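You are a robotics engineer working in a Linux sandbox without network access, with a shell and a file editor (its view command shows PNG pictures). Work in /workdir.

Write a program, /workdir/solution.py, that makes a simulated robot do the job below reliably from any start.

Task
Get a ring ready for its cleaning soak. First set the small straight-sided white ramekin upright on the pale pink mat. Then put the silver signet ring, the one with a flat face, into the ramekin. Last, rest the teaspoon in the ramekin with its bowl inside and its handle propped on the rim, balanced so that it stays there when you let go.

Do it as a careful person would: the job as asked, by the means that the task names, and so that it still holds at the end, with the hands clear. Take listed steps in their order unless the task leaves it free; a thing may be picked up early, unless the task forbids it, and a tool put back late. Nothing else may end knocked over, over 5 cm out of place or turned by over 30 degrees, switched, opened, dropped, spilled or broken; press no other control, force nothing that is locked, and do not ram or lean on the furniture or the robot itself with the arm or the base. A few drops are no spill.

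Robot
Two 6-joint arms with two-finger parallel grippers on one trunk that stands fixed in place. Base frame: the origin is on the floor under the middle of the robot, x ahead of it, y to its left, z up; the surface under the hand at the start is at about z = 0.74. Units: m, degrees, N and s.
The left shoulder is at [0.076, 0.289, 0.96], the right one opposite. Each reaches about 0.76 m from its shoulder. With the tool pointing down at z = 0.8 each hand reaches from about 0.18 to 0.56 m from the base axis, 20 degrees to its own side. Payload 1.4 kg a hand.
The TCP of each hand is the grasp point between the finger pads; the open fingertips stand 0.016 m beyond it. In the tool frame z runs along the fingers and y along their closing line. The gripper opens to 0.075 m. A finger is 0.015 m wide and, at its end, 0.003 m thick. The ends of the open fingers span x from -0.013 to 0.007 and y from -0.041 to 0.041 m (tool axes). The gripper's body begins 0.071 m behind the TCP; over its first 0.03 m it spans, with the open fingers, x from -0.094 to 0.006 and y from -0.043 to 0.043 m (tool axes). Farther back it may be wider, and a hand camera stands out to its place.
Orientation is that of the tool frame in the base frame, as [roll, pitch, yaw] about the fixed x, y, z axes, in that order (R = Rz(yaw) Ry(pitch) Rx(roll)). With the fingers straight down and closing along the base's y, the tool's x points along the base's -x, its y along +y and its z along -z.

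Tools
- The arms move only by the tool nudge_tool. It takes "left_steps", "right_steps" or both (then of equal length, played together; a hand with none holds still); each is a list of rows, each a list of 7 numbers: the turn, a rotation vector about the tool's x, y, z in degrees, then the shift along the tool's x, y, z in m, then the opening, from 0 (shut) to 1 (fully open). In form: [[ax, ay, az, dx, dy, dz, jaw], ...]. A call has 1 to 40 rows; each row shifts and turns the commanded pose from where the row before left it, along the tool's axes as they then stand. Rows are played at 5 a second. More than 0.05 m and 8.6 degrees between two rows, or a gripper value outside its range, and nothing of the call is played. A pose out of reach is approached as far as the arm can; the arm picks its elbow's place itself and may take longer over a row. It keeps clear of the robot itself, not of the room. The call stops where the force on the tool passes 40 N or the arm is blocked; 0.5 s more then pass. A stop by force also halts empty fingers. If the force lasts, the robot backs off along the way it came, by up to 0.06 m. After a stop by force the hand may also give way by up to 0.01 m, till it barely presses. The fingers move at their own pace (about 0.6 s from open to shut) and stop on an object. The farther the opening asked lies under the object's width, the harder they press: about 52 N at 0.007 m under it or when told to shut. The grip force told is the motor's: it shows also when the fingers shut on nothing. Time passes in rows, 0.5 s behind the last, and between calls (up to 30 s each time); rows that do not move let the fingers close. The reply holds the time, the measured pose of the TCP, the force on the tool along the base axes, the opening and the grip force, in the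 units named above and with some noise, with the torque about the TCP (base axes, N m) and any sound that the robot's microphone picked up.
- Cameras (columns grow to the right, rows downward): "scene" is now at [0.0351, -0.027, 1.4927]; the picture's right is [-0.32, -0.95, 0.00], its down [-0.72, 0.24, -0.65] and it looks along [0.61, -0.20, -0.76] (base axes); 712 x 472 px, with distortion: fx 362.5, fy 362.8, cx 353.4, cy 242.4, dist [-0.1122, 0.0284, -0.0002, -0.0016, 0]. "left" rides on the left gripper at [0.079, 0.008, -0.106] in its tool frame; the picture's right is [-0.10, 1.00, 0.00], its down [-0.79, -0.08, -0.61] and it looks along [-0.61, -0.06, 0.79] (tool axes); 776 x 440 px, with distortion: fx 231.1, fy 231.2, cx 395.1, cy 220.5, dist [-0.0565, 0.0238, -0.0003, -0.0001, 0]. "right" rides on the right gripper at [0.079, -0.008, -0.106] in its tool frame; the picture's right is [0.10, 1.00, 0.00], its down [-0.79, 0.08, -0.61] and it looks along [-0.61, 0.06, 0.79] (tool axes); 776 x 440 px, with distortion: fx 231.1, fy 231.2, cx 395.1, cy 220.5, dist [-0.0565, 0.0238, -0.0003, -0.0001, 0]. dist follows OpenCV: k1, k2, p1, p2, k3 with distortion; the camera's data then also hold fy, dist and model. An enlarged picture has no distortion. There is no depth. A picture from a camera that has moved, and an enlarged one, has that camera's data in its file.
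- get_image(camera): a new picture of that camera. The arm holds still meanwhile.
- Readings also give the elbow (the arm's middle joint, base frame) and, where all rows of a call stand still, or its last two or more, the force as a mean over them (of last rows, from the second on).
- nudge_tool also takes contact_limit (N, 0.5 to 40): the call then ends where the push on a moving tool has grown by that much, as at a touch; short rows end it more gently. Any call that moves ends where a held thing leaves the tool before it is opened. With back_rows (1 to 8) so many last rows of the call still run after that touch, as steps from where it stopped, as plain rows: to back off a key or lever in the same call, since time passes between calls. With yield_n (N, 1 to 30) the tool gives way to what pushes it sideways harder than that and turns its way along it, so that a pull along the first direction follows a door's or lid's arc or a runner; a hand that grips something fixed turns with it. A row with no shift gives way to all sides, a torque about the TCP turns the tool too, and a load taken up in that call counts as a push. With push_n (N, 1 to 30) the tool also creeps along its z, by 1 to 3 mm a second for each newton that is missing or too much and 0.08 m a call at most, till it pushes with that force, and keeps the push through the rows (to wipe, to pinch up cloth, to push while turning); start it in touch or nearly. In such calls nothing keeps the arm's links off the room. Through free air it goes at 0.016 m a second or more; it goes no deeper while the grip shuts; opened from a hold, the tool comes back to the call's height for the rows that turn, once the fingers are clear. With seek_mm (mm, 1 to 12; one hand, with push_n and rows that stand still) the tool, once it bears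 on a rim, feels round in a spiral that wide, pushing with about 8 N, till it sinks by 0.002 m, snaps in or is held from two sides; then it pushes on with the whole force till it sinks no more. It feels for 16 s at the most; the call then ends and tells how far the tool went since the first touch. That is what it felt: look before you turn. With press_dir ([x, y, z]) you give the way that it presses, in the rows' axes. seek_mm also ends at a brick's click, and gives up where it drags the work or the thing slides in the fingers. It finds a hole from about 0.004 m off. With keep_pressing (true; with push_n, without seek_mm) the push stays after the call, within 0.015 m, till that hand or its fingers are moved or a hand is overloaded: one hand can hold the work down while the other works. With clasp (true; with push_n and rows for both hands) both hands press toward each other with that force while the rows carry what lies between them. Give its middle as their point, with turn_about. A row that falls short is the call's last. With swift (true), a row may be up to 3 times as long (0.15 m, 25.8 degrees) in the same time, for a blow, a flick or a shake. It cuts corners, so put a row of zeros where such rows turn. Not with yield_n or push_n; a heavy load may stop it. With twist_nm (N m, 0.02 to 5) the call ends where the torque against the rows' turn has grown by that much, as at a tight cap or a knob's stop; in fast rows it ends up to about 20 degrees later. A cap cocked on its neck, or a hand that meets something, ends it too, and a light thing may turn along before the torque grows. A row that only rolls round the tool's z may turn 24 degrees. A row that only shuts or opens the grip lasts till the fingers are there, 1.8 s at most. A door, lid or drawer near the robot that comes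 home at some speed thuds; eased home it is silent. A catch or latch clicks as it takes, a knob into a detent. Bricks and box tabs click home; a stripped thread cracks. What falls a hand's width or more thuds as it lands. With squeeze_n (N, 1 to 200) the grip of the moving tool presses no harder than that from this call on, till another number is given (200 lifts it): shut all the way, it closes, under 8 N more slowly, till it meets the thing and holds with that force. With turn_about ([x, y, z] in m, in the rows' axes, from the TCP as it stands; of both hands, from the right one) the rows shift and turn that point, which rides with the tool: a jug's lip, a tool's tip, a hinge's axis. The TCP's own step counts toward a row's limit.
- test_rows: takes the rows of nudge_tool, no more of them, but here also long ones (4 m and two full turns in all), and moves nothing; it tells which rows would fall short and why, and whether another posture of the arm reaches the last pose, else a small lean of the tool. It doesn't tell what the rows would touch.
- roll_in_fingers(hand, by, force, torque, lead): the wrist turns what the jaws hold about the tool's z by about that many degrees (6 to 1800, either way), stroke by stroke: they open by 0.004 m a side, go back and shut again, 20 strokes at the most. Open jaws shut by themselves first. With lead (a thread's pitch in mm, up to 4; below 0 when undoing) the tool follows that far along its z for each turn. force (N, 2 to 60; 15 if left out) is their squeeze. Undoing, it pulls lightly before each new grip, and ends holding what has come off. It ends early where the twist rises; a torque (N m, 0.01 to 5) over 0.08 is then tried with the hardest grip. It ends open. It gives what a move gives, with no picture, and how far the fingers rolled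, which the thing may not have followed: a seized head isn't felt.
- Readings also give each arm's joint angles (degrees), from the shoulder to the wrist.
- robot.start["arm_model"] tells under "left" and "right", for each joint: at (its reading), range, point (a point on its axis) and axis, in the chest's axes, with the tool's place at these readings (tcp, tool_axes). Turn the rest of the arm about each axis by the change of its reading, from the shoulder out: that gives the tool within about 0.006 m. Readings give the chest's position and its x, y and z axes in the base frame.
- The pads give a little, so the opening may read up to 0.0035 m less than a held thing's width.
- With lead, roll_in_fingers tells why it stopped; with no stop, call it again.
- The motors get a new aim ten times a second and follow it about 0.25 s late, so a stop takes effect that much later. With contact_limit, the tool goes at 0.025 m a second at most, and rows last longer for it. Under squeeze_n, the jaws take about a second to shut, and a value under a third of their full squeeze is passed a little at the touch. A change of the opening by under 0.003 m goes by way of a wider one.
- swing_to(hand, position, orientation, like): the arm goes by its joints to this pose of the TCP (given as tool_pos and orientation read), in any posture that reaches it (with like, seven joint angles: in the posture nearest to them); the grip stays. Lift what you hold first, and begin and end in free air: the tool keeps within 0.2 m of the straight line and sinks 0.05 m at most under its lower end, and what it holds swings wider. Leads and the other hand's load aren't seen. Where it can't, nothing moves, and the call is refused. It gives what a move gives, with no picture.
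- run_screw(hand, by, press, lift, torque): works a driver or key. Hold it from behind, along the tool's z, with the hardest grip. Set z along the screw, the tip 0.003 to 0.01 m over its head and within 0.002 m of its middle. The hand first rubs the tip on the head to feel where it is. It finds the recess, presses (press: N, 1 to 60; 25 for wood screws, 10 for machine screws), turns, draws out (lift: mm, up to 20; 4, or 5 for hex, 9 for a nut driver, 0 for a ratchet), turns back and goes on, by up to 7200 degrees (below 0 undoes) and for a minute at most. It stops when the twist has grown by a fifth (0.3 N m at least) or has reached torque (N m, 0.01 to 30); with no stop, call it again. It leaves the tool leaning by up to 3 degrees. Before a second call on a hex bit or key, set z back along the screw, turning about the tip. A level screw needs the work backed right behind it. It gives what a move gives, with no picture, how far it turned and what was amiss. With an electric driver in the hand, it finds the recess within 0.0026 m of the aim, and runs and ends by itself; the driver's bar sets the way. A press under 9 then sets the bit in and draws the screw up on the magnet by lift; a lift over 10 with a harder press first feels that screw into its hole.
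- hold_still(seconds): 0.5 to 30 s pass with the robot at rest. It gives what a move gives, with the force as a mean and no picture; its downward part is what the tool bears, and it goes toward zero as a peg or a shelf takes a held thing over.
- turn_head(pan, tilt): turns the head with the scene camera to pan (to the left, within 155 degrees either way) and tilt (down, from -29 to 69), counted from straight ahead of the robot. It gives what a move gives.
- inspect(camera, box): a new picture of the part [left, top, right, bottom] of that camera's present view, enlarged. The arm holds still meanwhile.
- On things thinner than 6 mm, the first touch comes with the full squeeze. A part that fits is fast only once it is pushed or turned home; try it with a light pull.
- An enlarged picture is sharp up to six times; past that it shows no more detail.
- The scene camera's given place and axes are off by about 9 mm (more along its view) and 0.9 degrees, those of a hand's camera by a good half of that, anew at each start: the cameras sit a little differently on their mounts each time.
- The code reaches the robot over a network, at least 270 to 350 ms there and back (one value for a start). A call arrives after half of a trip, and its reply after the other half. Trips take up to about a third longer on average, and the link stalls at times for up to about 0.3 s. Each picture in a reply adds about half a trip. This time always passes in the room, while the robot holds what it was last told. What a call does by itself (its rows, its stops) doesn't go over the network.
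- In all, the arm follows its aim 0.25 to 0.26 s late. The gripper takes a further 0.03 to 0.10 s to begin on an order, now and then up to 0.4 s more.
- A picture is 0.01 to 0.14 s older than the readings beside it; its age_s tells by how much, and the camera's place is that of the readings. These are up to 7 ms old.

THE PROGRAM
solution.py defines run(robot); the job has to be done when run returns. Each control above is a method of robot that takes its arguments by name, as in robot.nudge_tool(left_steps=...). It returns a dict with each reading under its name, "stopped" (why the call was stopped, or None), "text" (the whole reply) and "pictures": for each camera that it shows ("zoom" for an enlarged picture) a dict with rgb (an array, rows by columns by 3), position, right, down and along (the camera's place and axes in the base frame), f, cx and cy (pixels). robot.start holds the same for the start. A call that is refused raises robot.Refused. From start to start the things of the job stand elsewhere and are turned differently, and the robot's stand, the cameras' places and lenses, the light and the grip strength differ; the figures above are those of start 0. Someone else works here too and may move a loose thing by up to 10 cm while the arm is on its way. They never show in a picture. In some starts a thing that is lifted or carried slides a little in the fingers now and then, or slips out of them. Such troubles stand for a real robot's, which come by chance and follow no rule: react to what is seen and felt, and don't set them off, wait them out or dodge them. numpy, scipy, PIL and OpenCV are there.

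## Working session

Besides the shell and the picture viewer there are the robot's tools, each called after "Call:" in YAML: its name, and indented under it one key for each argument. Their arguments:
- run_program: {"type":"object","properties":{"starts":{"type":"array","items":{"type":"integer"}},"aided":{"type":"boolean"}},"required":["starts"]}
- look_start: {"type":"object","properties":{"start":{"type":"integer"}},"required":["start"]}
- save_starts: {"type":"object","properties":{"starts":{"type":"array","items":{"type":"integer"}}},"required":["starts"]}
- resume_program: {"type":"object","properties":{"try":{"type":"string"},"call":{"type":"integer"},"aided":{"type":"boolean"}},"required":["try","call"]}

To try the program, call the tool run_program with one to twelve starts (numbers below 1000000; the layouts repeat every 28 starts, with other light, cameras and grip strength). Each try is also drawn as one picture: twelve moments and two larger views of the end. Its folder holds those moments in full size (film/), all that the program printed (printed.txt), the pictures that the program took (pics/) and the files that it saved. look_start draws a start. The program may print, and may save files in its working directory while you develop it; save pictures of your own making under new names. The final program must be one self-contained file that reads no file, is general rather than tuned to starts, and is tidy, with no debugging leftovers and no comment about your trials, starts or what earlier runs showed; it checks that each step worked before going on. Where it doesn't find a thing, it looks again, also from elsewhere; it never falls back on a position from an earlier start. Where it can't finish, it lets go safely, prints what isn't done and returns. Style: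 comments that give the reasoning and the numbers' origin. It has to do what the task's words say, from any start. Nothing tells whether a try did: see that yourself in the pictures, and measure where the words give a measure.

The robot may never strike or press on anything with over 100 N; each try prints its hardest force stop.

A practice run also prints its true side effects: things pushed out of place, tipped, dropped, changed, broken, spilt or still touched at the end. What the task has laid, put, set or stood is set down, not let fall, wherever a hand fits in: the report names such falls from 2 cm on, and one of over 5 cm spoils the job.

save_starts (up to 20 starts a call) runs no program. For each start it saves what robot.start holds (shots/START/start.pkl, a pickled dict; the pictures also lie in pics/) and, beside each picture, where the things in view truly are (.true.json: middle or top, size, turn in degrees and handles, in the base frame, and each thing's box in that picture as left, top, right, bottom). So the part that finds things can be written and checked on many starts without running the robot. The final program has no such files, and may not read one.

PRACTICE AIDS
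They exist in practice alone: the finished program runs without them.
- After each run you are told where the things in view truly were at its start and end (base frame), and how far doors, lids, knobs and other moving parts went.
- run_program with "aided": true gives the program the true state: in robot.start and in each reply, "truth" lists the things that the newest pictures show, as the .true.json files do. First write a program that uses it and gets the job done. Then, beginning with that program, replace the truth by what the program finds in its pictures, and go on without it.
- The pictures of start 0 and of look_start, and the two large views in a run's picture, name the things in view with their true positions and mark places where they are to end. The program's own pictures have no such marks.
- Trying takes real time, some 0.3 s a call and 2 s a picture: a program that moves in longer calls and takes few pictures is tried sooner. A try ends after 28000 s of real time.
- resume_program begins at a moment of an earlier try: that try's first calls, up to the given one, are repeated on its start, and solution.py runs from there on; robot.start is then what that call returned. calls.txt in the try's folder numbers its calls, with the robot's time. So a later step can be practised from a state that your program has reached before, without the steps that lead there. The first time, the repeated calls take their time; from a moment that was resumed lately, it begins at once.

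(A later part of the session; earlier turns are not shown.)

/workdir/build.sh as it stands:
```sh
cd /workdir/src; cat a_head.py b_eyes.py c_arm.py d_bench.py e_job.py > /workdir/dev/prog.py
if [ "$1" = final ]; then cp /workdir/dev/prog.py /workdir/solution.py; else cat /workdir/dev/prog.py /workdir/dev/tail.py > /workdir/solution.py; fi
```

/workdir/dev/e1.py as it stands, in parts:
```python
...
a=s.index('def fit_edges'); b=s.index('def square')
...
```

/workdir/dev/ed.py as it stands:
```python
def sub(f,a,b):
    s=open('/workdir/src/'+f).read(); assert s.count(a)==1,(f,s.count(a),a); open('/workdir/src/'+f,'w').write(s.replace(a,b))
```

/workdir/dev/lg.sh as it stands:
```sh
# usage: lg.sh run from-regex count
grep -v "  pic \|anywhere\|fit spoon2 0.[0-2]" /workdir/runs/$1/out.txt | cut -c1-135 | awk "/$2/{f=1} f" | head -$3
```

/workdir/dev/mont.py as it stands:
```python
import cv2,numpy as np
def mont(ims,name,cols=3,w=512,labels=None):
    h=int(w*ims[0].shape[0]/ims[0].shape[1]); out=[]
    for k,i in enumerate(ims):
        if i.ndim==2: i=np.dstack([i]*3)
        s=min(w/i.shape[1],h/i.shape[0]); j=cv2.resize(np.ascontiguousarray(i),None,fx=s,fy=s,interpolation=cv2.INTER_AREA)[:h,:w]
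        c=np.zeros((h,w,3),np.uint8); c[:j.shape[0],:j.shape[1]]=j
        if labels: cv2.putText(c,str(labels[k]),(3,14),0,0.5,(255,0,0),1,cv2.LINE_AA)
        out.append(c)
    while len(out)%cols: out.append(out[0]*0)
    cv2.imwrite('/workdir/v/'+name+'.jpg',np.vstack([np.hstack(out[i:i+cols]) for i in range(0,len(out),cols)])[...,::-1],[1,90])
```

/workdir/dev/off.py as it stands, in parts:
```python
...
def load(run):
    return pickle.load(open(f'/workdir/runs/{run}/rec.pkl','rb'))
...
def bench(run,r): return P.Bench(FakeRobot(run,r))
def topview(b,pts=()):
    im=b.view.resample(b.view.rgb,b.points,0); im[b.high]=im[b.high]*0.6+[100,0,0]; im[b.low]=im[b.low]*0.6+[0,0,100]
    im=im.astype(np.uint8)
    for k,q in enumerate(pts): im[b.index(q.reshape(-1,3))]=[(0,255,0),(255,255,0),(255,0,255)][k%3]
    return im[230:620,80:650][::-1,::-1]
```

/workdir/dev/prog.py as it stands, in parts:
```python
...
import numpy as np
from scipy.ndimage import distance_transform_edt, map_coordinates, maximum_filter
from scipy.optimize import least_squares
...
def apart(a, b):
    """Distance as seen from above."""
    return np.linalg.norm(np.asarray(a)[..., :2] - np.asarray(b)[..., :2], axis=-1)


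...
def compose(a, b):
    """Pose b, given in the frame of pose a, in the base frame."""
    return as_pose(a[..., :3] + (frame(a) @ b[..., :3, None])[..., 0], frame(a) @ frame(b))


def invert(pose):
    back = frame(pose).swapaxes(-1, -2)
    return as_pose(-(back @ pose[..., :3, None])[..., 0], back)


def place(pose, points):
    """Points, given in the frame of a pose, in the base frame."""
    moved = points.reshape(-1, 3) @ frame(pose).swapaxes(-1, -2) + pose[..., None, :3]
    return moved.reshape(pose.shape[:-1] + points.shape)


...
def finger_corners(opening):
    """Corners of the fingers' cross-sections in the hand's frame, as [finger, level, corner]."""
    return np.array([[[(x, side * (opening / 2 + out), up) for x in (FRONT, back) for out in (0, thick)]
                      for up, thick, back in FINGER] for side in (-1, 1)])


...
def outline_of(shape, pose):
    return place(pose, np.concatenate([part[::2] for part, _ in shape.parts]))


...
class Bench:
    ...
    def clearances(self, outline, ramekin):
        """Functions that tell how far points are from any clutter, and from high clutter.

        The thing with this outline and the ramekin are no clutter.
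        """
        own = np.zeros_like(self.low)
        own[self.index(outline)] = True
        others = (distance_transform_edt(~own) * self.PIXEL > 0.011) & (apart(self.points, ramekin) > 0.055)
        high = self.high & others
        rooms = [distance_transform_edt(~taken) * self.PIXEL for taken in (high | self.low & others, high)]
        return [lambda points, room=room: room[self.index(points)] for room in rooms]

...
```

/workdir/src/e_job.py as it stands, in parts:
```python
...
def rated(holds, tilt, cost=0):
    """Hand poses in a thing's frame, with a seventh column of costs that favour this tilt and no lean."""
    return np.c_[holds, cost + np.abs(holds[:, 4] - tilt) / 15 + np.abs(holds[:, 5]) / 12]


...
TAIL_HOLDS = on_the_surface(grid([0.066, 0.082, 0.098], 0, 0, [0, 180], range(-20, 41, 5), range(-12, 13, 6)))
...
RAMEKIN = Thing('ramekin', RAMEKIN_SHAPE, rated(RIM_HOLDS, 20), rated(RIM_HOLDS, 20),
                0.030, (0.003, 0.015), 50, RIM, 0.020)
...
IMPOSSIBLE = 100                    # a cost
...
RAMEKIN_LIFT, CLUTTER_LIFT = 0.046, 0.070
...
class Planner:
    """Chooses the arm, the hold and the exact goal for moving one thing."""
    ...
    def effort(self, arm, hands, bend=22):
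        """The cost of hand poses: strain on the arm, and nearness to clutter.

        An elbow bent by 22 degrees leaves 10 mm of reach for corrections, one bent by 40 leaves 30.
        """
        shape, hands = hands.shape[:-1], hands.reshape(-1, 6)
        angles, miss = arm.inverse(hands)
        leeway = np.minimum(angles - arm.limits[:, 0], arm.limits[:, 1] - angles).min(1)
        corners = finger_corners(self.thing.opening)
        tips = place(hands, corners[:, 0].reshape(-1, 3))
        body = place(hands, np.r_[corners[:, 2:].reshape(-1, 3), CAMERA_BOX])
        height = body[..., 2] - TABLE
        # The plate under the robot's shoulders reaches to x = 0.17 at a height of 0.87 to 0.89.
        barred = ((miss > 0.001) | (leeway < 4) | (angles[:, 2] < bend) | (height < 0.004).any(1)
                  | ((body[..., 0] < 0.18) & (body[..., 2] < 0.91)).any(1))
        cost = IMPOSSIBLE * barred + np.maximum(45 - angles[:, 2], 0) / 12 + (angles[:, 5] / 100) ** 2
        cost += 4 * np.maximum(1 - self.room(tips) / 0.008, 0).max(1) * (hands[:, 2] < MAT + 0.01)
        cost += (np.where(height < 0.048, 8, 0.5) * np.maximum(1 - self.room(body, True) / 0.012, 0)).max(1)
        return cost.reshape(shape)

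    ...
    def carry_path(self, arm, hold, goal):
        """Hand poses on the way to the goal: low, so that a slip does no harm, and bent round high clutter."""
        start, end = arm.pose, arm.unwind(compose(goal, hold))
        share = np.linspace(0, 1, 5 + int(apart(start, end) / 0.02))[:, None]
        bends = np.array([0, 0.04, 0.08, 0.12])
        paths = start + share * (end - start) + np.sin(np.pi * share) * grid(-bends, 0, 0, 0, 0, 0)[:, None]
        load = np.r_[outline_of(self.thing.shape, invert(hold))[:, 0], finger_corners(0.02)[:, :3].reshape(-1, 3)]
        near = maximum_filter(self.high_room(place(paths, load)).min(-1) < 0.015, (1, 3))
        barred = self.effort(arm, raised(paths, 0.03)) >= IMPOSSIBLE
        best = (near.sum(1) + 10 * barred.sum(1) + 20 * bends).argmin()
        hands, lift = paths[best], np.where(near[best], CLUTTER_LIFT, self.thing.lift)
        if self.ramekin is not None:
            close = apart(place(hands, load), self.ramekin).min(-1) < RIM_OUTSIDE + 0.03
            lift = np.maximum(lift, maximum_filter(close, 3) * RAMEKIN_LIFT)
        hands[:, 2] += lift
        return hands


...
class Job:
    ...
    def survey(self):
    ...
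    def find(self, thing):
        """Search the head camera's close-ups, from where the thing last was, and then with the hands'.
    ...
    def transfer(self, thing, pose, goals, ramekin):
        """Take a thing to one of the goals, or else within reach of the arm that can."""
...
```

```bash
cd /workdir; for s in 0 5; do echo == $s; bash dev/lg.sh 019_start$s TRANSFER 200 | grep -v "BENCH\|fit ramekin\|TRUE r" | cut -c1-150 | head -75; done
```

```text
== 0
    7 c6 TRANSFER spoon (623.6 119.1 740.0 | 338 0 0)
    7 c6   ROUTE spoon ('left', 'hold', '(0.0 0.0 5.6 | 75 20 -20)', 'goal', '(581.0 186.7 740.0 | 338 0 0)')
   16 c7   move left (454.3 172.1 919.1 | 53 10 -10) err (-0.1 -1.2 -0.9 | -0 -0 0) F [-4.0, 1.0, -2.7] w 0.0753
   19 c8   move left (622.2 118.1 799.2 | 53 20 -20) err (-1.4 -0.9 -2.8 | -0 -0 0) F [-11.2, 4.5, 0.4] w 0.0753
   19 c9   locate left 37 shift [ 3.3  7.2 -1.3] skew [ 1.3 -0.   0.9]
   19 c9   fit spoon2 0.59 (625.9 119.1 740.0 | 339 0 0)
   21 c10   grip 0 -> 0.0 (623.5 117.4 800.0 | 53 20 -20)
   23 c11   move left (625.7 119.4 765.2 | 54 20 -20) err (-0.1 0.3 -1.8 | 0 -0 0) F [-1.8, 0.3, 1.6] w 0.0
   23 c12   fit spoon2 0.60 (627.1 121.3 740.0 | 338 0 0)
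   24 c13   move left (626.0 120.6 750.5 | 53 20 -20) err (-1.1 -0.7 -1.1 | -0 -0 0) F [-6.9, 2.4, 2.2] w 0.0
   24 c13   settled err (-1.1 -0.7 4.9 | -0 -0 0)
   26 c14       TRUE spoon (0.667, 0.095, 0.748) 158.0 13
   26 c15       TRUE spoon (0.668, 0.095, 0.747) 158.0 13
   26 c15   touched (627.4 120.3 745.1 | 53 20 -20) err (0.3 -1.0 -0.5 | -0 -0 -0) F [-2.7, 0.8, 2.8]
   27 c16   grip 0 -> 0.0 (627.4 120.3 745.1 | 53 20 -20)
   27 c16   PATH bend 0.0 z 71 71 71 71 71 1 2 2 2
   31 c17   move left (581.3 186.6 746.3 | 53 20 -20) err (0.4 -0.1 0.6 | -0 0 -0) F [6.2, -2.7, -2.2] w 0.0
   31 c18   locate left 37 shift [ 2.5  7.  -1.4] skew [1.3 0.1 0.9]
   33 c19   move left (579.2 186.3 750.9 | 53 20 -20) err (-1.7 -0.5 -0.8 | -0 -0 0) F [-2.4, 0.6, 3.3] w 0.0
   36 c22   settled err (2.0 -0.1 2.7 | 0 -0 0)
   40 c26   touched (583.1 186.8 741.7 | 53 20 -20) err (2.1 0.1 -4.0 | -0 0 0) F [-1.4, 0.3, 3.5]
   41 c27   grip 0 -> 0.0 (583.1 186.8 741.7 | 53 20 -20)
   42 c28   grip 0 -> 0.0 (583.1 186.8 741.7 | 53 20 -20)
   44 c29   move left (581.9 186.9 817.4 | 53 20 -20) err (-1.2 0.1 -1.6 | 0 -0 0) F [-0.6, -0.8, -2.1] w 0.0
   47 c30   move left (425.4 220.4 919.0 | 53 10 -10) err (0.2 -0.5 -1.0 | -0 0 -0) F [6.8, -2.3, 1.0] w 0.0
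   50 c31   move left (123.0 409.6 955.3 | 60 0 -0) err (0.7 1.3 0.3 | -0 0 -0) F [1.0, -0.5, 1.2] w 0.0201
   50 c34   fit spoon2 0.65 (625.0 116.3 740.0 | 338 0 0)
   50 c34 TRANSFER spoon (625.0 116.3 740.0 | 338 0 0)
   50 c34   ROUTE spoon None
   50 c34   ROUTE spoon ('left', 'hold', '(0.0 0.0 5.6 | 75 20 -20)', 'goal', '(582.6 184.2 740.0 | 338 0 0)')
   58 c35   move left (454.5 171.1 919.4 | 53 10 -10) err (-1.0 -0.4 -0.6 | -0 -0 -0) F [-5.6, 2.3, -3.3] w 0.0749
   61 c36   move left (625.1 115.4 799.4 | 53 20 -20) err (0.1 -1.0 -2.6 | -0 -0 0) F [-11.8, 4.1, 0.0] w 0.0749
   61 c37   locate left 37 shift [ 3.3  7.2 -1.3] skew [ 1.3 -0.   0.9]
   61 c37   fit spoon2 0.64 (626.0 118.3 740.0 | 339 0 0)
   64 c38   grip 0 -> 0.0 (627.3 115.7 800.2 | 54 20 -20)
   66 c39   move left (625.8 119.1 765.8 | 54 20 -20) err (-0.2 0.7 -1.2 | 0 -0 -0) F [1.1, -0.7, 1.0] w 0.0
   66 c40   fit spoon2 0.51 (626.5 119.8 740.0 | 339 0 0)
   68 c41   move left (624.0 120.6 746.7 | 54 20 -19) err (-2.4 0.7 -4.9 | 0 -0 1) F [-8.3, 2.5, 2.0] w 0.0
   69 c42       TRUE spoon (0.668, 0.094, 0.748) 157.0 13
   69 c42   settled err (-0.7 0.3 -0.3 | 0 -0 1)
   70 c43       TRUE spoon (0.668, 0.094, 0.747) 157.0 13
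   71 c44   touched (628.4 119.2 745.0 | 54 20 -20) err (1.9 -0.6 -0.7 | 0 -0 0) F [-4.1, 1.4, 2.2]
   72 c45   grip 0 -> 0.0 (628.4 119.2 745.0 | 54 20 -20)
   72 c45   PATH bend 0.0 z 71 71 71 71 71 1 2 2
   75 c46   move left (582.8 184.2 744.0 | 54 20 -20) err (0.2 -0.0 -1.6 | 0 -0 0) F [5.7, -1.3, -2.4] w 0.0
   75 c47   locate left 38 shift [ 2.5  7.  -1.4] skew [1.3 0.1 0.9]
   77 c48   move left (582.3 183.9 750.7 | 54 20 -20) err (-0.3 -0.3 -1.0 | 0 0 0) F [-1.2, 0.9, 2.0] w 0.0
   77 c48   settled err (-0.3 -0.3 5.0 | 0 0 0)
   80 c51   touched (580.7 183.4 741.5 | 54 20 -19) err (-1.9 -0.8 -4.1 | 0 -0 1) F [0.7, 0.0, 4.6]
   81 c52   grip 0 -> 0.0 (580.7 183.9 741.4 | 54 20 -19)
   82 c53   grip 0 -> 0.0 (580.7 183.9 741.4 | 54 20 -19)
   84 c54   move left (580.1 184.9 817.9 | 54 20 -19) err (-0.6 1.0 -1.1 | 0 -0 0) F [1.8, -0.6, -3.4] w 0.0
   87 c55   move left (423.7 219.6 919.2 | 54 10 -9) err (-0.3 0.1 -0.8 | -0 -0 0) F [-2.5, -0.7, -0.8] w 0.0
   90 c56   move left (122.7 408.5 955.3 | 60 0 0) err (0.4 0.1 0.3 | -0 0 0) F [2.8, 2.4, 2.3] w 0.0198
   90 c59   fit spoon2 0.68 (625.1 116.4 740.0 | 338 0 0)
   90 c59 TRANSFER spoon (625.1 116.4 740.0 | 338 0 0)
   90 c59   ROUTE spoon None
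   90 c59   ROUTE spoon ('left', 'hold', '(0.0 0.0 5.6 | 75 20 -20)', 'goal', '(582.8 184.2 740.0 | 338 0 0)')
   98 c60   move left (454.2 171.6 919.7 | 54 9 -10) err (-1.3 0.1 -0.3 | 0 -1 0) F [-4.9, 2.6, -0.8] w 0.0749
  101 c61   move left (625.3 116.5 798.8 | 54 20 -20) err (0.1 0.1 -3.2 | 0 -0 0) F [-10.5, 4.2, 0.2] w 0.0749
  101 c62   locate left 37 shift [ 3.3  7.2 -1.3] skew [ 1.3 -0.   0.9]
  101 c62   fit spoon2 0.65 (626.6 118.6 740.0 | 338 0 0)
  104 c63   grip 0 -> 0.0 (626.2 116.6 797.8 | 54 20 -20)
  106 c64   move left (625.7 119.7 765.2 | 53 20 -20) err (-0.9 1.1 -1.8 | -0 -0 -0) F [-2.8, 0.5, 2.4] w 0.0
  106 c65   fit spoon2 0.52 (627.4 119.6 740.0 | 338 0 0)
  108 c66   move left (626.8 120.0 749.4 | 53 20 -20) err (-0.6 0.4 -2.3 | -0 -0 0) F [-11.1, 3.8, 2.1] w 0.0
  108 c66   settled err (-0.6 0.4 3.7 | -0 -0 0)
  108 c67       TRUE spoon (0.668, 0.094, 0.749) 157.0 13
  110 c68       TRUE spoon (0.668, 0.094, 0.75) 157.0 14
  110 c68   touched (627.0 119.5 744.6 | 53 20 -20) err (-0.4 -0.1 -1.1 | -0 -0 0) F [-5.2, 2.7, 2.6]
  110 c69       TRUE spoon (0.668, 0.094, 0.749) 157.0 13
  110 c69   grip 0 -> 0.0 (627.0 119.4 744.7 | 53 20 -20)
  110 c69   PATH bend 0.0 z 71 71 71 71 71 1 1 2
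  114 c70       TRUE spoon (0.669, 0.094, 0.747) 157.0 13
  114 c70   move left (582.3 184.6 744.6 | 54 20 -20) err (-0.4 0.4 -1.0 | 0 -0 0) F [6.5, -1.5, -3.1] w 0.0
== 5
    7 c6 TRANSFER spoon (668.8 35.8 740.0 | 100 0 0)
    7 c6   ROUTE spoon ('left', 'hold', '(0.0 0.0 6.8 | 285 20 -40)', 'goal', '(595.4 67.6 740.0 | 100 0 0)')
   16 c7   move left (484.1 113.4 918.5 | 25 10 -20) err (-2.0 -1.7 -1.5 | -0 -0 0) F [-8.6, 3.6, -2.4] w 0.0748
   19 c8   move left (669.3 35.7 800.6 | 25 20 -40) err (0.5 -0.1 -1.4 | -0 0 0) F [6.8, -1.8, -0.1] w 0.0748
   19 c9   locate left 0 shift [4.6 3.2 5.6] skew [-0.2 -1.3  1.4]
   19 c9   fit spoon2 0.56 (674.8 36.3 740.0 | 100 0 0)
   21 c10   grip 0 -> 0.0002 (668.0 34.8 795.6 | 25 20 -40)
   23 c11   move left (671.8 38.1 759.2 | 26 19 -40) err (-3.0 1.8 -7.8 | 1 -1 0) F [-15.5, 3.5, 2.7] w 0.0002
   23 c12   fit spoon2 0.49 (674.6 39.8 740.0 | 99 0 0)
   24 c13       TRUE spoon (0.658, 0.08, 0.747) -80.0 14
   24 c13   move left (673.4 39.9 749.9 | 24 20 -40) err (-1.2 0.1 -2.9 | 0 -0 0) F [-9.4, 2.8, 2.5] w 0.0002
   24 c13   settled err (-1.2 0.1 3.1 | 0 -0 0)
   25 c14       TRUE spoon (0.658, 0.081, 0.747) -80.0 12
   26 c15       TRUE spoon (0.659, 0.081, 0.747) -80.0 8
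   26 c15   touched (676.6 38.7 749.9 | 24 20 -40) err (2.0 -1.1 3.1 | -0 0 -0) F [-16.3, 3.9, 4.2]
   27 c16   grip 0 -> 0.0002 (676.8 38.5 750.3 | 24 20 -40)
   27 c16   PATH bend 0.08 z 76 76 5 5 5 4 4 3 3
   32 c17       TRUE spoon (0.659, 0.081, 0.747) -80.0 5
   32 c17   move left (593.5 68.0 744.2 | 25 20 -40) err (-1.9 0.4 -2.6 | 0 -0 0) F [-8.1, 0.8, 2.9] w 0.0002
   32 c18   locate left 39 shift [4.8 2.9 5.1] skew [-0.2 -1.3  1.4]
   34 c19   move left (595.9 66.9 753.9 | 25 20 -40) err (0.5 -0.8 1.2 | -0 0 -0) F [-5.8, 3.1, 4.0] w 0.0002
   34 c19   settled err (0.5 -0.8 7.2 | -0 0 -0)
   36 c21   touched (594.4 67.4 744.0 | 25 20 -40) err (-1.0 -0.3 -2.7 | 0 -0 -0) F [-10.7, 1.6, 5.7]
   37 c22   grip 0 -> 0.0002 (594.5 67.2 744.3 | 25 20 -40)
   38 c23   grip 0 -> 0.0002 (594.5 67.2 744.3 | 25 20 -40)
   40 c24   move left (594.1 67.3 817.7 | 25 20 -40) err (-0.4 0.2 -1.3 | 0 -0 -0) F [1.6, -0.1, -3.1] w 0.0002
   42 c25   move left (432.0 138.5 917.7 | 25 9 -20) err (-1.8 1.3 -2.3 | 0 -1 0) F [0.9, -1.1, -0.9] w 0.0002
   47 c26   move left (122.2 407.9 955.3 | 60 -0 -0) err (-0.1 -0.5 0.3 | 0 -0 -0) F [3.2, -0.1, 3.1] w 0.02
   47 c29   fit spoon2 0.65 (669.6 36.6 740.0 | 101 0 0)
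   47 c29 TRANSFER spoon (669.6 36.6 740.0 | 101 0 0)
   47 c29   ROUTE spoon ('left', 'hold', '(98.0 0.0 4.8 | 180 40 12)', 'goal', '(342.1 -73.2 744.0 | 100 0 0)')
   57 c30   move left (471.9 183.0 918.6 | -79 20 6) err (-1.9 -0.1 -1.4 | 0 -0 -0) F [-5.7, 1.7, -1.6] w 0.075
   60 c31   move left (648.9 134.3 799.1 | -79 40 12) err (-2.4 1.3 -2.9 | -0 -0 -0) F [-15.7, 1.2, -0.2] w 0.075
   60 c32   locate left 153 shift [ 1.2 -0.   3.4] skew [ 0.2 -0.5  0.9]
   60 c32   fit spoon2 0.63 (672.6 29.1 740.0 | 101 0 0)
   63 c33   grip 0.026 -> 0.0262 (646.8 129.3 796.8 | -80 40 11)
   65 c34   move left (652.2 126.1 762.9 | -79 40 12) err (-2.1 0.7 -4.1 | -0 -0 -0) F [-12.5, 2.3, 2.4] w 0.0262
   65 c35   fit spoon2 0.63 (671.3 27.4 740.0 | 101 0 0)
   66 c36   move left (649.9 123.9 748.3 | -79 40 12) err (-2.7 0.3 -2.5 | 0 0 -0) F [-6.1, 2.1, 4.6] w 0.0262
   68 c38   settled err (-0.4 0.2 3.8 | -0 -0 -1)
   70 c40   touched (653.1 123.5 748.3 | -79 40 11) err (0.4 -0.1 3.5 | -0 -0 -1) F [-4.5, 1.5, 3.7]
   72 c41   move left (653.5 123.8 748.5 | -79 40 12) err (0.8 0.2 2.3 | 0 0 0) F [6.2, -0.7, -2.3] w 0.0117
   73 c42       TRUE spoon (0.659, 0.081, 0.747) -81.0 18
   73 c42   grip 0 -> 0.0002 (652.9 123.4 750.5 | -79 40 12)
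   73 c42   SETBACK in pick_up the spoon is not in the fingers
   74 c43   grip 0.026 -> 0.026 (653.8 123.3 750.9 | -79 40 12)
   76 c44   move left (653.3 125.3 819.9 | -79 40 12) err (-0.4 2.0 0.9 | 0 -0 -0) F [10.0, -1.5, -1.6] w 0.026
   79 c45   move left (473.1 178.1 918.7 | -79 20 6) err (-2.2 0.4 -1.3 | -0 -0 -0) F [-5.7, 2.1, -2.0] w 0.026
   86 c46   move left (121.9 408.3 955.6 | 60 0 -0) err (-0.4 -0.1 0.6 | 0 0 -0) F [2.6, 3.7, 2.1] w 0.0198
   86 c49   fit spoon2 0.61 (670.1 34.4 740.0 | 100 0 0)
   86 c49 TRANSFER spoon (670.1 34.4 740.0 | 100 0 0)
   86 c49   ROUTE spoon ('left', 'hold', '(82.0 0.0 2.7 | 0 -20 -12)', 'goal', '(322.6 -73.0 744.0 | 80 0 0)')
   93 c50   move left (475.3 169.5 920.1 | 100 -10 -6) err (-1.7 -1.2 0.1 | -0 -0 0) F [-5.7, 0.6, -2.2] w 0.0746
   96 c51   move left (649.2 116.3 793.1 | 100 -20 -10) err (-6.6 1.2 -8.9 | 0 0 2) F [-4.9, 0.5, 1.4] w 0.0745
   96 c52   locate left 45 shift [8.3 5.2 4. ] skew [ 0.4 -1.4  1.3]
   96 c52   fit spoon2 0.73 (666.3 38.4 740.0 | 98 0 0)
   99 c53   grip 0.026 -> 0.0259 (657.0 119.2 791.1 | 100 -20 -11)
  100 c54   move left (652.6 119.7 757.6 | 98 -20 -12) err (-2.3 0.1 -9.4 | 0 -0 0) F [8.2, -1.3, -3.1] w 0.0259
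  100 c55   fit spoon2 0.60 (672.8 40.1 740.0 | 96 0 0)
  102 c56   TEXT left hand out of reach, approached as far as the arm can: row 2 (row 2: the arm can't take that pose from this posture
  102 c56   SETBACK in move the left arm stopped (out of reach)
  104 c57   TEXT left hand out of reach, approached as far as the arm can: row 5 (row 5: the arm can't take that pose from this posture
  104 c57   SETBACK in move the left arm stopped (out of reach)
  106 c58   move left (475.5 177.6 923.0 | 97 -11 -6) err (0.2 2.1 3.0 | -0 -1 -0) F [7.5, -2.1, 1.3] w 0.0259
  110 c59   move left (121.8 408.5 956.0 | 60 0 -0) err (-0.5 0.1 1.0 | 0 0 -0) F [3.1, -0.2, 1.8] w 0.02
  111 c63   fit spoon2 0.64 (668.8 36.2 740.0 | 103 0 0)
  111 c63 END real 285 s
```

```bash
cd /workdir; for s in 17 2; do echo == $s; bash dev/lg.sh 019_start$s TRANSFER 300 | grep -E "TRANSFER|ROUTE|PATH|touched|SETBACK|TRUE spoon|grip|TEXT" | cut -c1-150 | head -60; done; cat > /tmp/t.py <<'E'
import sys; sys.path.insert(0,'/workdir/dev')
from off import *
ims=[]
for run in ('019_start0','019_start5','019_start17','019_start2'):
    R=load(run); r=[r for r in R if r['name']=='scene scene'][0]; b=bench(run,r)
    ims.append(cv2.resize(topview(b)[40:240,100:420],None,fx=2,fy=2,interpolation=cv2.INTER_NEAREST))
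cv2.imwrite('/workdir/v/a.jpg',np.vstack([np.hstack(ims[:2]),np.hstack(ims[2:])])[...,::-1])
E
python3 /tmp/t.py
```

```text
== 17
    8 c7 TRANSFER spoon (617.0 83.0 740.0 | 8 0 0)
    8 c7   ROUTE spoon ('left', 'hold', '(0.0 0.0 5.6 | 270 20 20)', 'goal', '(542.5 112.0 740.0 | 8 0 0)')
   26 c11   grip 0 -> 0.0001 (616.3 76.0 800.8 | -82 21 19)
   30 c14       TRUE spoon (0.662, 0.097, 0.747) -171.0 18
   32 c16       TRUE spoon (0.663, 0.097, 0.747) -171.0 18
   34 c17       TRUE spoon (0.664, 0.096, 0.747) -171.0 18
   34 c17   touched (620.1 82.2 747.8 | -82 20 20) err (1.6 -0.0 2.2 | 0 0 0) F [-8.0, 2.8, 3.7]
   35 c18   grip 0 -> 0.0001 (620.1 82.0 748.0 | -82 20 20)
   35 c18   PATH bend 0.08 z 74 74 73 73 3 3 2 2 2
   44 c23   touched (541.5 112.7 744.6 | -82 20 20) err (-1.0 0.7 -1.0 | -0 -0 -0) F [-3.2, 1.5, 3.8]
   45 c24   grip 0 -> 0.0001 (541.5 112.6 744.6 | -82 20 20)
   46 c25   grip 0 -> 0.0001 (541.5 112.6 744.6 | -82 20 20)
   58 c33 TRANSFER spoon (618.3 85.6 740.0 | 8 0 0)
   58 c33   ROUTE spoon None
   58 c33   ROUTE spoon ('left', 'hold', '(0.0 0.0 5.6 | 285 20 20)', 'goal', '(543.6 114.2 740.0 | 8 0 0)')
   77 c37   grip 0 -> 0.0 (620.3 88.2 797.2 | -67 20 20)
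   80 c40       TRUE spoon (0.665, 0.096, 0.747) -171.0 18
   82 c41       TRUE spoon (0.665, 0.096, 0.748) -171.0 18
   83 c42       TRUE spoon (0.667, 0.096, 0.747) -171.0 18
   83 c42   touched (621.2 79.8 748.5 | -65 20 20) err (2.1 -0.0 2.8 | 0 0 0) F [-0.7, 1.3, 2.7]
   84 c43   grip 0 -> 0.0 (621.3 79.8 748.4 | -65 20 20)
   84 c43   PATH bend 0.08 z 74 74 74 73 3 3 2 2 2
   93 c48   touched (543.4 115.4 744.2 | -67 20 20) err (-0.2 1.2 -1.4 | -0 -0 0) F [-1.9, 0.0, 3.8]
   94 c49   grip 0 -> 0.0 (543.5 115.4 744.2 | -67 20 20)
   95 c50   grip 0 -> 0.0 (543.5 115.4 744.2 | -67 20 20)
  106 c56 TRANSFER spoon (616.3 83.3 740.0 | 8 0 0)
  106 c56   ROUTE spoon ('left', 'hold', '(82.0 0.0 4.8 | 0 40 -12)', 'goal', '(371.1 -178.8 744.0 | 0 0 0)')
  120 c60   grip 0.026 -> 0.0256 (694.2 97.2 785.9 | 8 39 -11)
  123 c63   TEXT left hand out of reach, approached as far as the arm can: row 2 (row 2: the arm is stretched; short by 0.009 m and 2.0
  123 c63   SETBACK in move the left arm stopped (out of reach)
  125 c64   TEXT left hand out of reach, approached as far as the arm can: row 5 (row 5: the arm is stretched; short by 0.011 m and 0.0
  125 c64   SETBACK in move the left arm stopped (out of reach)
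== 2
    8 c7 TRANSFER spoon (614.7 90.3 740.0 | 59 0 0)
    8 c7   ROUTE spoon ('left', 'hold', '(0.0 0.0 5.6 | 255 20 20)', 'goal', '(539.8 118.6 740.0 | 59 0 0)')
   25 c11   grip 0 -> 0.0 (611.5 91.6 794.0 | -47 19 20)
   28 c14       TRUE spoon (0.645, 0.119, 0.747) -123.0 1
   29 c15       TRUE spoon (0.644, 0.119, 0.749) -123.0 5
   30 c16       TRUE spoon (0.642, 0.121, 0.747) -123.0 18
   32 c18       TRUE spoon (0.641, 0.121, 0.747) -123.0 18
   34 c19   touched (611.2 78.5 745.6 | -45 20 20) err (-5.2 3.0 -0.1 | 0 -0 0) F [-5.0, 4.3, 2.4]
   34 c20   grip 0 -> 0.0 (611.2 78.5 745.7 | -45 20 20)
   34 c20   PATH bend 0.08 z 72 72 2 2 2 2 2 2 2
   43 c25   touched (538.7 117.9 741.4 | -46 20 20) err (-1.1 -0.7 -4.2 | -0 -0 -0) F [-0.7, 1.5, 1.8]
   44 c26   grip 0 -> 0.0 (538.7 117.9 741.4 | -46 20 20)
   45 c27   grip 0 -> 0.0 (538.7 117.9 741.4 | -46 20 20)
   56 c33 TRANSFER spoon (610.0 91.1 740.0 | 58 0 0)
   56 c33   ROUTE spoon None
   56 c33   ROUTE spoon ('left', 'hold', '(0.0 0.0 5.6 | 255 20 20)', 'goal', '(535.2 119.5 740.0 | 58 0 0)')
   72 c37   grip 0 -> 0.0002 (607.6 96.2 792.9 | -48 19 20)
   76 c41       TRUE spoon (0.641, 0.121, 0.747) -124.0 18
   78 c42       TRUE spoon (0.64, 0.121, 0.747) -124.0 18
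   78 c42   touched (609.0 84.4 744.5 | -48 20 20) err (-1.5 0.3 -1.1 | -0 -0 -0) F [-5.3, 2.5, 3.7]
   78 c43   grip 0 -> 0.0002 (609.2 84.7 744.6 | -48 20 20)
   78 c43   PATH bend 0.08 z 71 71 1 1 1 1 1 2 2
   83 c44       TRUE spoon (0.641, 0.121, 0.747) -124.0 18
   88 c48   touched (533.9 119.5 741.6 | -48 20 20) err (-1.3 0.0 -4.1 | -0 -0 -0) F [-1.1, -0.5, 2.3]
   89 c49   grip 0 -> 0.0002 (533.9 119.5 741.6 | -48 20 20)
   90 c50   grip 0 -> 0.0002 (534.0 119.5 741.6 | -48 20 20)
  100 c56 TRANSFER spoon (609.0 91.5 740.0 | 57 0 0)
  100 c56   ROUTE spoon None
  100 c56   ROUTE spoon ('left', 'hold', '(0.0 0.0 5.6 | 255 20 20)', 'goal', '(534.2 119.9 740.0 | 57 0 0)')
  116 c60   grip 0 -> 0.0 (604.2 95.3 795.1 | -49 19 20)
  122 c66   touched (610.2 88.9 745.2 | -48 20 20) err (0.0 0.7 -0.5 | -0 -0 -0) F [0.3, 0.7, 1.0]
  123 c67   grip 0 -> 0.0 (610.1 88.8 745.2 | -48 20 20)
  123 c67   PATH bend 0.08 z 71 71 1 1 1 1 2 2 2
  135 c75   touched (533.9 120.4 742.5 | -48 20 20) err (-0.3 0.5 -3.2 | -0 -0 0) F [-2.0, 0.4, 1.4]
  136 c76   grip 0 -> 0.0 (533.9 120.5 742.5 | -48 20 20)
  137 c77   grip 0 -> 0.0 (533.9 120.5 742.5 | -48 20 20)
```

View /workdir/v/a.jpg

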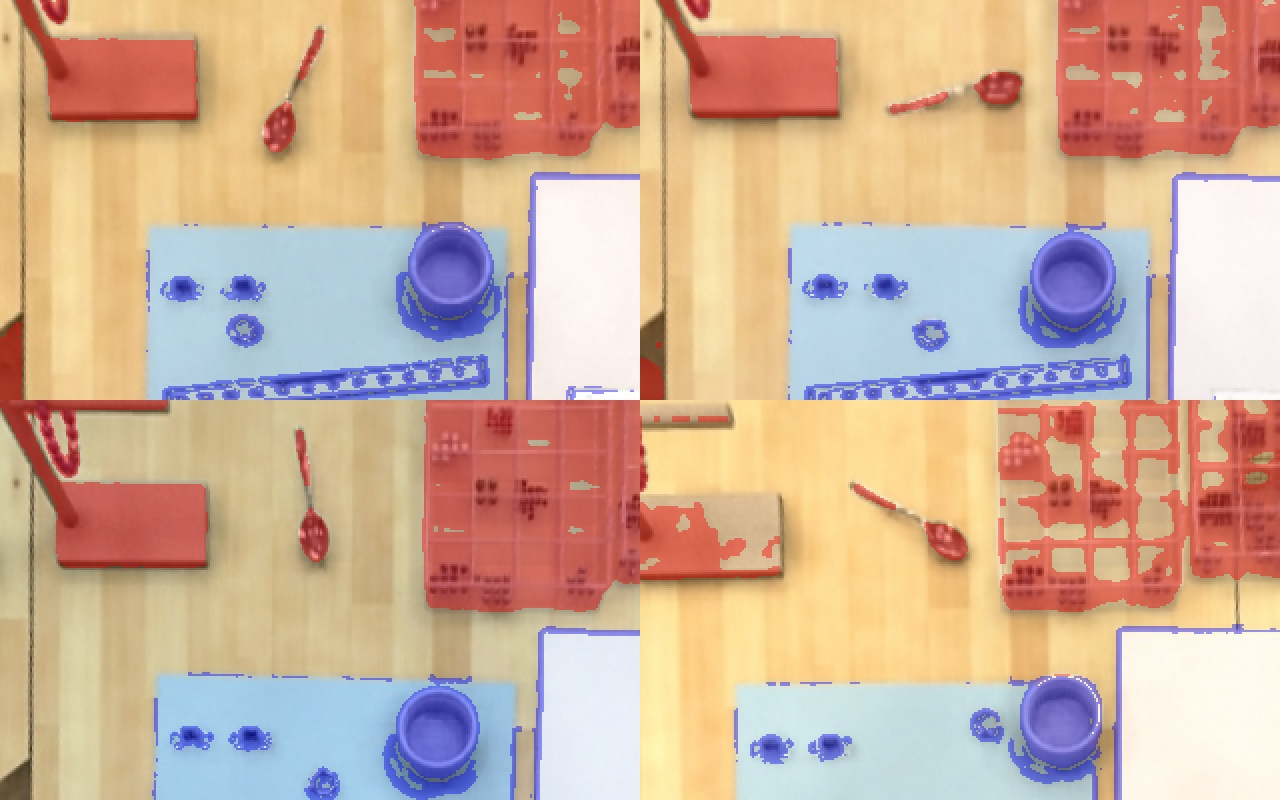

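```bash
cd /workdir; cat > /tmp/t.py <<'E'
import sys; sys.path.insert(0,'/workdir/dev')
from off import *
from spy import fp
class Rb: start=pickle.load(open('/workdir/shots/0/start.pkl','rb'))
job=P.Job(Rb); run='019_start0'; R=load(run); r=[r for r in R if r['name']=='scene scene'][0]; job.bench=b=bench(run,r)
pose=np.array([.6236,.1191,.74,338,0,0]); ram=np.array([.475,-.046,.744,0,0,0])
pl=P.Planner(job,P.SPOON,pose,ram)
o=P.outline_of(P.SPOON_SHAPE,pose); print(o.shape, pl.high_room(o).min())
hold=np.array([0,0,.0056,75,20,-20]); hand=P.compose(pose,hold)
load_=np.r_[P.outline_of(P.SPOON_SHAPE, P.invert(hold))[:, 0], P.finger_corners(0.02)[:, :3].reshape(-1, 3)]
for k in range(6):
    pts=P.place(hand+np.r_[-.005*k,.008*k,0,0,0,0],load_); q=pl.high_room(pts); print(q.min(), pts[q.argmin()], q.argmin(), len(q))
E
python3 /tmp/t.py; grep -h PATH runs/01[68]*/out.txt | cut -c1-150
```

```text
(50, 2, 3) 0.011313708498984762
0.002 [0.6335 0.1175 0.7506] 52 74
0.0 [0.6233 0.1165 0.7471] 50 74
0.0 [0.6204 0.1193 0.7511] 6 74
0.006 [0.6154 0.1273 0.7511] 6 74
0.014 [0.6156 0.1359 0.7514] 7 74
0.022803508501982758 [0.6106 0.1439 0.7514] 7 74
   24 c13   PATH bend 0.0 z 33 33 33 33 33 33 33 33 33 33 33 34 34 34 34 34 34 34 34
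   64 c40   PATH bend 0.0 z 21 21 21 22 22 23 23 24 24 25 25 53 54 54 55 55 56 56
  102 c62   PATH bend 0.08 z 72 72 72 20 20 20 20 20 20 20 20 20 20 20 20 20 20 20 21 21
  155 c90   PATH bend 0.0 z 20 21 23 25 26 28 30 31 33 34 36 38 67 69 71 72 74 76 77 79
   23 c13   PATH bend 0.0 z 32 32 32 32 32 33 33 33 33 33 33 33 34 34 34 34
   64 c40   PATH bend 0.0 z 23 23 23 23 24 24 24 25 25 25 25 26 26 26 27 55 55 55 56 56 56 57
  102 c62   PATH bend 0.08 z 71 72 73 23 24 25 26 27 29 30 31 32 33 35 36 37 38 39 40 70 71 72 73 74 76 77 78 79 80
  114 c66   PATH bend 0.08 z 104 102 100 97 95 93 91 89 87 57 54 52 50 48 46 44 41 39 37 35 33 31 28 26 24 22 72 70 68
   23 c13   PATH bend 0.0 z 33 33 33 33 33 33 34 34 34 34 34 34 34 34 34 34 34 34 34
   66 c43   PATH bend 0.0 z 23 23 23 23 24 24 24 24 25 25 25 26 26 26 26 55 55 55 55 56 56 56
  135 c84   PATH bend 0.04 z 71 71 72 20 20 20 20 20 20 20 21 21 21 21 21 21 21 21 21
  184 c111   PATH bend 0.0 z 20 22 24 26 27 29 31 33 35 64 66 68 70 72 73 75 77 79
   21 c13   PATH bend 0.0 z 32 32 32 33 33 33 33 33 33 33 33 34 34 34 34 34
   61 c41   PATH bend 0.0 z 21 21 22 22 22 23 23 23 24 24 24 25 25 25 26 26 26 54 55 55 55 56 56
   69 c35   PATH bend 0.0 z 33 33 33 33 33 33 33 34 34 34 34 34 34 34
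  109 c61   PATH bend 0.0 z 19 19 19 20 20 20 20 20 20
  152 c87   PATH bend 0.0 z 19 20 20 21 21 22 23 23 24 52 53 54 54 55 55 56
   23 c13   PATH bend 0.0 z 33 33 33 33 33 34 34 34 34 34 34 34 34 34 34
   62 c39   PATH bend 0.0 z 22 22 23 23 23 23 24 24 24 25 25 25 26 26 54 55 55 55 55 56 56
  108 c65   PATH bend 0.12 z 73 73 73 73 73 73 21 21 21 21 21 21 21 21 21 21 21 21 21
  157 c94   PATH bend 0.0 z 16 48 53 57 61 66 70 74 79
   24 c13   PATH bend 0.0 z 32 32 32 32 32 33 33 33 33 33 33 33 34 34 34 34
   65 c40   PATH bend 0.0 z 22 23 23 23 23 24 24 24 25 25 25 26 26 26 26 55 55 55 56 56 56 57
  104 c63   PATH bend 0.04 z 69 69 70 18 18 18 18 18 18 18 18 19 19 19 19 19 19 19 19 19 19 20
  146 c86   PATH bend 0.0 z 20 52 55 59 63 67 71 75 79
   23 c13   PATH bend 0.0 z 33 33 33 33 33 34 34 34 34 34 34 34 34 34 34 34 34 34 34
   64 c40   PATH bend 0.0 z 22 23 23 23 23 24 24 24 25 25 25 25 26 26 26 54 55 55 55 56 56 56
   22 c13   PATH bend 0.0 z 32 32 33 33 33 33 33 33 33 33 33 34 34 34 34 34
   84 c54   PATH bend 0.0 z 22 22 22 23 23 23 24 24 24 25 25 25 25 26 54 54 55 55 55 56 56
  127 c78   PATH bend 0.04 z 75 75 75 23 23 23 23 23 23 22 22 22 22 22 22 22 22
  170 c101   PATH bend 0.0 z 19 21 22 24 26 27 29 31 33 34 36 66 67 69 71 73 74 76 78 79
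   25 c13   PATH bend 0.0 z 35 35 35 35 35 35 34 34 34 34 34 34 34 34 34 34
   64 c38   PATH bend 0.0 z 23 22 22 22 22 21 21 21 20
  102 c61   PATH bend 0.0 z 25 25 26 26 26 26 26 27 27 55 55 56 56 56 56 57
  144 c85   PATH bend 0.08 z 66 68 69 70 71 72 21 23 24 77 78 79 81 82 83 84 85 34 36 37 38 39 40 41 71 72 73 74 75 76 78 79
```

```bash
cd /workdir/dev; python3 - <<'E'
from ed import sub
sub('a_head.py', 'from scipy.ndimage import distance_transform_edt,', 'from scipy.ndimage import binary_fill_holes, distance_transform_edt,')
sub('d_bench.py', '''        others = (distance_transform_edt(~own) * self.PIXEL > 0.011) & (apart(self.points, ramekin) > 0.055)
''', '''        own = binary_fill_holes(distance_transform_edt(~own) * self.PIXEL < 0.011)      # with its shadow
        others = ~own & (apart(self.points, ramekin) > 0.055)
''')
sub('e_job.py', '''            lift = np.maximum(lift, maximum_filter(close, 3) * RAMEKIN_LIFT)
''', '''            lift = np.where(maximum_filter(close, 3), np.maximum(lift, RAMEKIN_LIFT), lift)
''')
sub('e_job.py', '''        cost = IMPOSSIBLE * barred + np.maximum(45 - angles[:, 2], 0) / 12 + (angles[:, 5] / 100) ** 2
''', '''        cost = IMPOSSIBLE * barred + np.maximum(45 - angles[:, 2], 0) / 12 + (angles[:, 5] / 100) ** 2
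        cost += np.maximum(14 - leeway, 0) / 5
''')
E
cd ..; cat > dev/tail_drag.py <<'E'

# ======== experiment: drag, then tail holds ========
def run(robot):
    global SPOON
    job = Job(robot)
    lay = Planner.lay_aside
    full = SPOON
    for k in range(4):
        try:
            job.survey(); ram = job.find(RAMEKIN); sp = job.find(SPOON)
            if k == 3: break
            if k == 0:
                Planner.lay_aside = lambda *a: None
            else:
                Planner.lay_aside = lay
                SPOON = full._replace(fetch_holds=rated(TAIL_HOLDS[(TAIL_HOLDS[:, 0] > (0.09 if k == 1 else 0.08)) & (TAIL_HOLDS[:, 5] == 0)], 40))
            job.transfer(SPOON, sp, None, ram)
        except (Setback, robot.Refused) as e:
            print(k, e)
E
bash build.sh; cat dev/prog.py dev/tail_drag.py dev/tail.py > solution.py
```

```text
(no output)
```

Call:
run_program:
  starts: [0,5,26]
  aided: true

```text
start 0: the program ran to its end; ended at 155 s after 99 calls; force stops 0; side effects: none; picture: runs/020_start0/film.png
truly, at the start (base frame, m): bead dish middle [0.469, -0.054, 0.761], turned 84.0 degrees; pink bead mat middle [0.438, -0.298, 0.742], turned 89.0 degrees; silver signet ring middle [0.428, 0.15, 0.748], turned -99.0 degrees; bead spoon middle [0.668, 0.096, 0.747], turned 158.0 degrees; long ruler middle [0.37, 0.068, 0.745], turned 95.0 degrees; blue bead mat middle [0.408, 0.068, 0.742], turned 89.0 degrees; short ruler middle [0.35, -0.285, 0.745], turned 88.0 degrees; spring bead stopper middle [0.467, 0.15, 0.749], turned 90.0 degrees; spring bead stopper middle [0.467, 0.21, 0.749], turned 90.0 degrees; silver loop earring middle [0.453, -0.456, 1.122], turned 90.0 degrees; silver disc earring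 middle [0.419, -0.509, 1.134], turned 90.0 degrees; wire script pendant middle [0.416, -0.531, 1.108], turned 90.0 degrees; purple bracelet middle [0.68, 0.295, 0.852], turned 90.0 degrees; beaded tassel earring middle [0.392, -0.561, 0.832], turned 90.0 degrees; branch earring stand middle [0.382, -0.536, 0.966], turned 90.0 degrees; bracelet arm middle [0.68, 0.27, 0.81], turned 90.0 degrees
truly, at the end (base frame, m): bead dish middle [0.469, -0.052, 0.761], turned 85.0 degrees; pink bead mat middle [0.438, -0.298, 0.742], turned 89.0 degrees; silver signet ring middle [0.424, 0.151, 0.748], turned -98.0 degrees; bead spoon middle [0.584, 0.222, 0.755], turned 175.0 degrees; short ruler middle [0.35, -0.285, 0.745], turned 88.0 degrees; silver loop earring middle [0.453, -0.456, 1.122], turned 90.0 degrees; silver disc earring middle [0.419, -0.509, 1.134], turned 90.0 degrees; wire script pendant middle [0.416, -0.531, 1.108], turned 90.0 degrees; beaded tassel earring middle [0.392, -0.561, 0.832], turned 90.0 degrees; branch earring stand middle [0.382, -0.536, 0.966], turned 90.0 degrees; ultrasonic cleaner plug middle [0.282, 0.78, 0.835], turned 90.0 degrees; measuring jug middle [0.51, 0.54, 0.812], turned 30.0 degrees; long ruler middle [0.368, 0.068, 0.745], turned 97.0 degrees
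truly, parts that move: rear top drawer slides from 0 (shut) to 305 (open) mm: 0 at the start, 0 to 0 on the way, 0 at the end; far bead box lid turns from 0 (shut) to 115 (open) degrees: -0 at the start, -0 to -0 on the way, -0 at the end

start 5: the program ran to its end; ended at 133 s after 75 calls; force stops 0; side effects: none; picture: runs/020_start5/film.png
truly, at the start (base frame, m): bead dish middle [0.46, -0.035, 0.761], turned -166.0 degrees; pink bead mat middle [0.438, -0.298, 0.742], turned 88.0 degrees; silver signet ring middle [0.423, 0.105, 0.748], turned 56.0 degrees; bead spoon middle [0.659, 0.081, 0.747], turned -81.0 degrees; short ruler middle [0.35, -0.286, 0.745], turned 88.0 degrees; long ruler middle [0.37, 0.068, 0.745], turned 95.0 degrees; blue bead mat middle [0.408, 0.068, 0.742], turned 89.0 degrees; spring bead stopper middle [0.467, 0.15, 0.749], turned 90.0 degrees; spring bead stopper middle [0.467, 0.21, 0.749], turned 90.0 degrees; silver loop earring middle [0.453, -0.457, 1.122], turned 90.0 degrees; silver disc earring middle [0.419, -0.509, 1.134], turned 90.0 degrees; wire script pendant middle [0.416, -0.531, 1.108], turned 90.0 degrees; beaded tassel earring middle [0.391, -0.561, 0.832], turned 90.0 degrees; branch earring stand middle [0.382, -0.537, 0.966], turned 90.0 degrees; rear top drawer middle [0.426, -0.399, 0.609], slid to 0.0 (shut 0.0, open 0.305); purple bracelet middle [0.68, 0.295, 0.852], turned 90.0 degrees
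truly, at the end (base frame, m): bead dish middle [0.46, -0.035, 0.761], turned -166.0 degrees; pink bead mat middle [0.438, -0.298, 0.742], turned 88.0 degrees; silver signet ring middle [0.423, 0.105, 0.748], turned 56.0 degrees; bead spoon middle [0.325, -0.033, 0.751], turned -100.0 degrees; short ruler middle [0.35, -0.286, 0.745], turned 88.0 degrees; silver loop earring middle [0.453, -0.457, 1.122], turned 90.0 degrees; silver disc earring middle [0.419, -0.509, 1.134], turned 90.0 degrees; wire script pendant middle [0.416, -0.531, 1.108], turned 90.0 degrees; beaded tassel earring middle [0.391, -0.561, 0.832], turned 90.0 degrees; branch earring stand middle [0.382, -0.537, 0.966], turned 90.0 degrees; ultrasonic cleaner plug middle [0.282, 0.78, 0.835], turned 90.0 degrees; measuring jug middle [0.51, 0.54, 0.812], turned 30.0 degrees; long ruler middle [0.37, 0.068, 0.745], turned 95.0 degrees
truly, parts that move: rear top drawer slides from 0 (shut) to 305 (open) mm: 0 at the start, 0 to 0 on the way, 0 at the end; silver link turns from 0 (shut) to 75 (open) degrees: 0 at the start, 0 to 0 on the way, 0 at the end; silver link turns from 0 (shut) to 75 (open) degrees: -0.1 at the start, -0.1 to -0.1 on the way, -0.1 at the end

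start 26: the program ran to its end; ended at 96 s after 56 calls; force stops 0; side effects: none; picture: runs/020_start26/film.png
truly, at the start (base frame, m): bead dish middle [0.343, 0.061, 0.763], turned -56.0 degrees; pink bead mat middle [0.368, -0.204, 0.742], turned 179.0 degrees; silver signet ring middle [0.448, 0.122, 0.748], turned 153.0 degrees; bead spoon middle [0.658, 0.159, 0.747], turned 30.0 degrees; long ruler middle [0.32, 0.118, 0.745], turned 95.0 degrees; blue bead mat middle [0.358, 0.118, 0.742], turned 89.0 degrees; spring bead stopper middle [0.417, 0.2, 0.749], turned 90.0 degrees; spring bead stopper middle [0.417, 0.26, 0.749], turned 90.0 degrees; short ruler middle [0.357, -0.292, 0.745], turned 179.0 degrees; silver loop earring middle [0.403, -0.406, 1.122], turned 90.0 degrees; silver disc earring middle [0.369, -0.459, 1.134], turned 90.0 degrees; wire script pendant middle [0.366, -0.481, 1.108], turned 90.0 degrees
truly, at the end (base frame, m): bead dish middle [0.343, 0.061, 0.763], turned -56.0 degrees; pink bead mat middle [0.368, -0.204, 0.742], turned 179.0 degrees; silver signet ring middle [0.448, 0.122, 0.748], turned 153.0 degrees; bead spoon middle [0.617, 0.163, 0.747], turned 37.0 degrees; short ruler middle [0.357, -0.292, 0.745], turned 179.0 degrees; silver loop earring middle [0.403, -0.406, 1.122], turned 90.0 degrees; silver disc earring middle [0.369, -0.459, 1.134], turned 90.0 degrees; wire script pendant middle [0.366, -0.481, 1.108], turned 90.0 degrees; beaded tassel earring middle [0.342, -0.511, 0.832], turned 90.0 degrees; branch earring stand middle [0.332, -0.486, 0.966], turned 90.0 degrees; spring bead stopper middle [0.417, 0.26, 0.749], turned 90.0 degrees; measuring jug middle [0.46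, 0.59, 0.812], turned 30.0 degrees; long ruler middle [0.32, 0.118, 0.745], turned 95.0 degrees; rear top drawer middle [0.377, -0.349, 0.609], slid to 0.0 (shut 0.0, open 0.305); spring bead stopper middle [0.417, 0.2, 0.749], turned 90.0 degrees; blue bead mat middle [0.358, 0.118, 0.742], turned 89.0 degrees
truly, parts that move: rear top drawer slides from 0 (shut) to 305 (open) mm: 0 at the start, 0 to 0 on the way, 0 at the end
1 the spoon is not where it was
2 the spoon is not where it was
```

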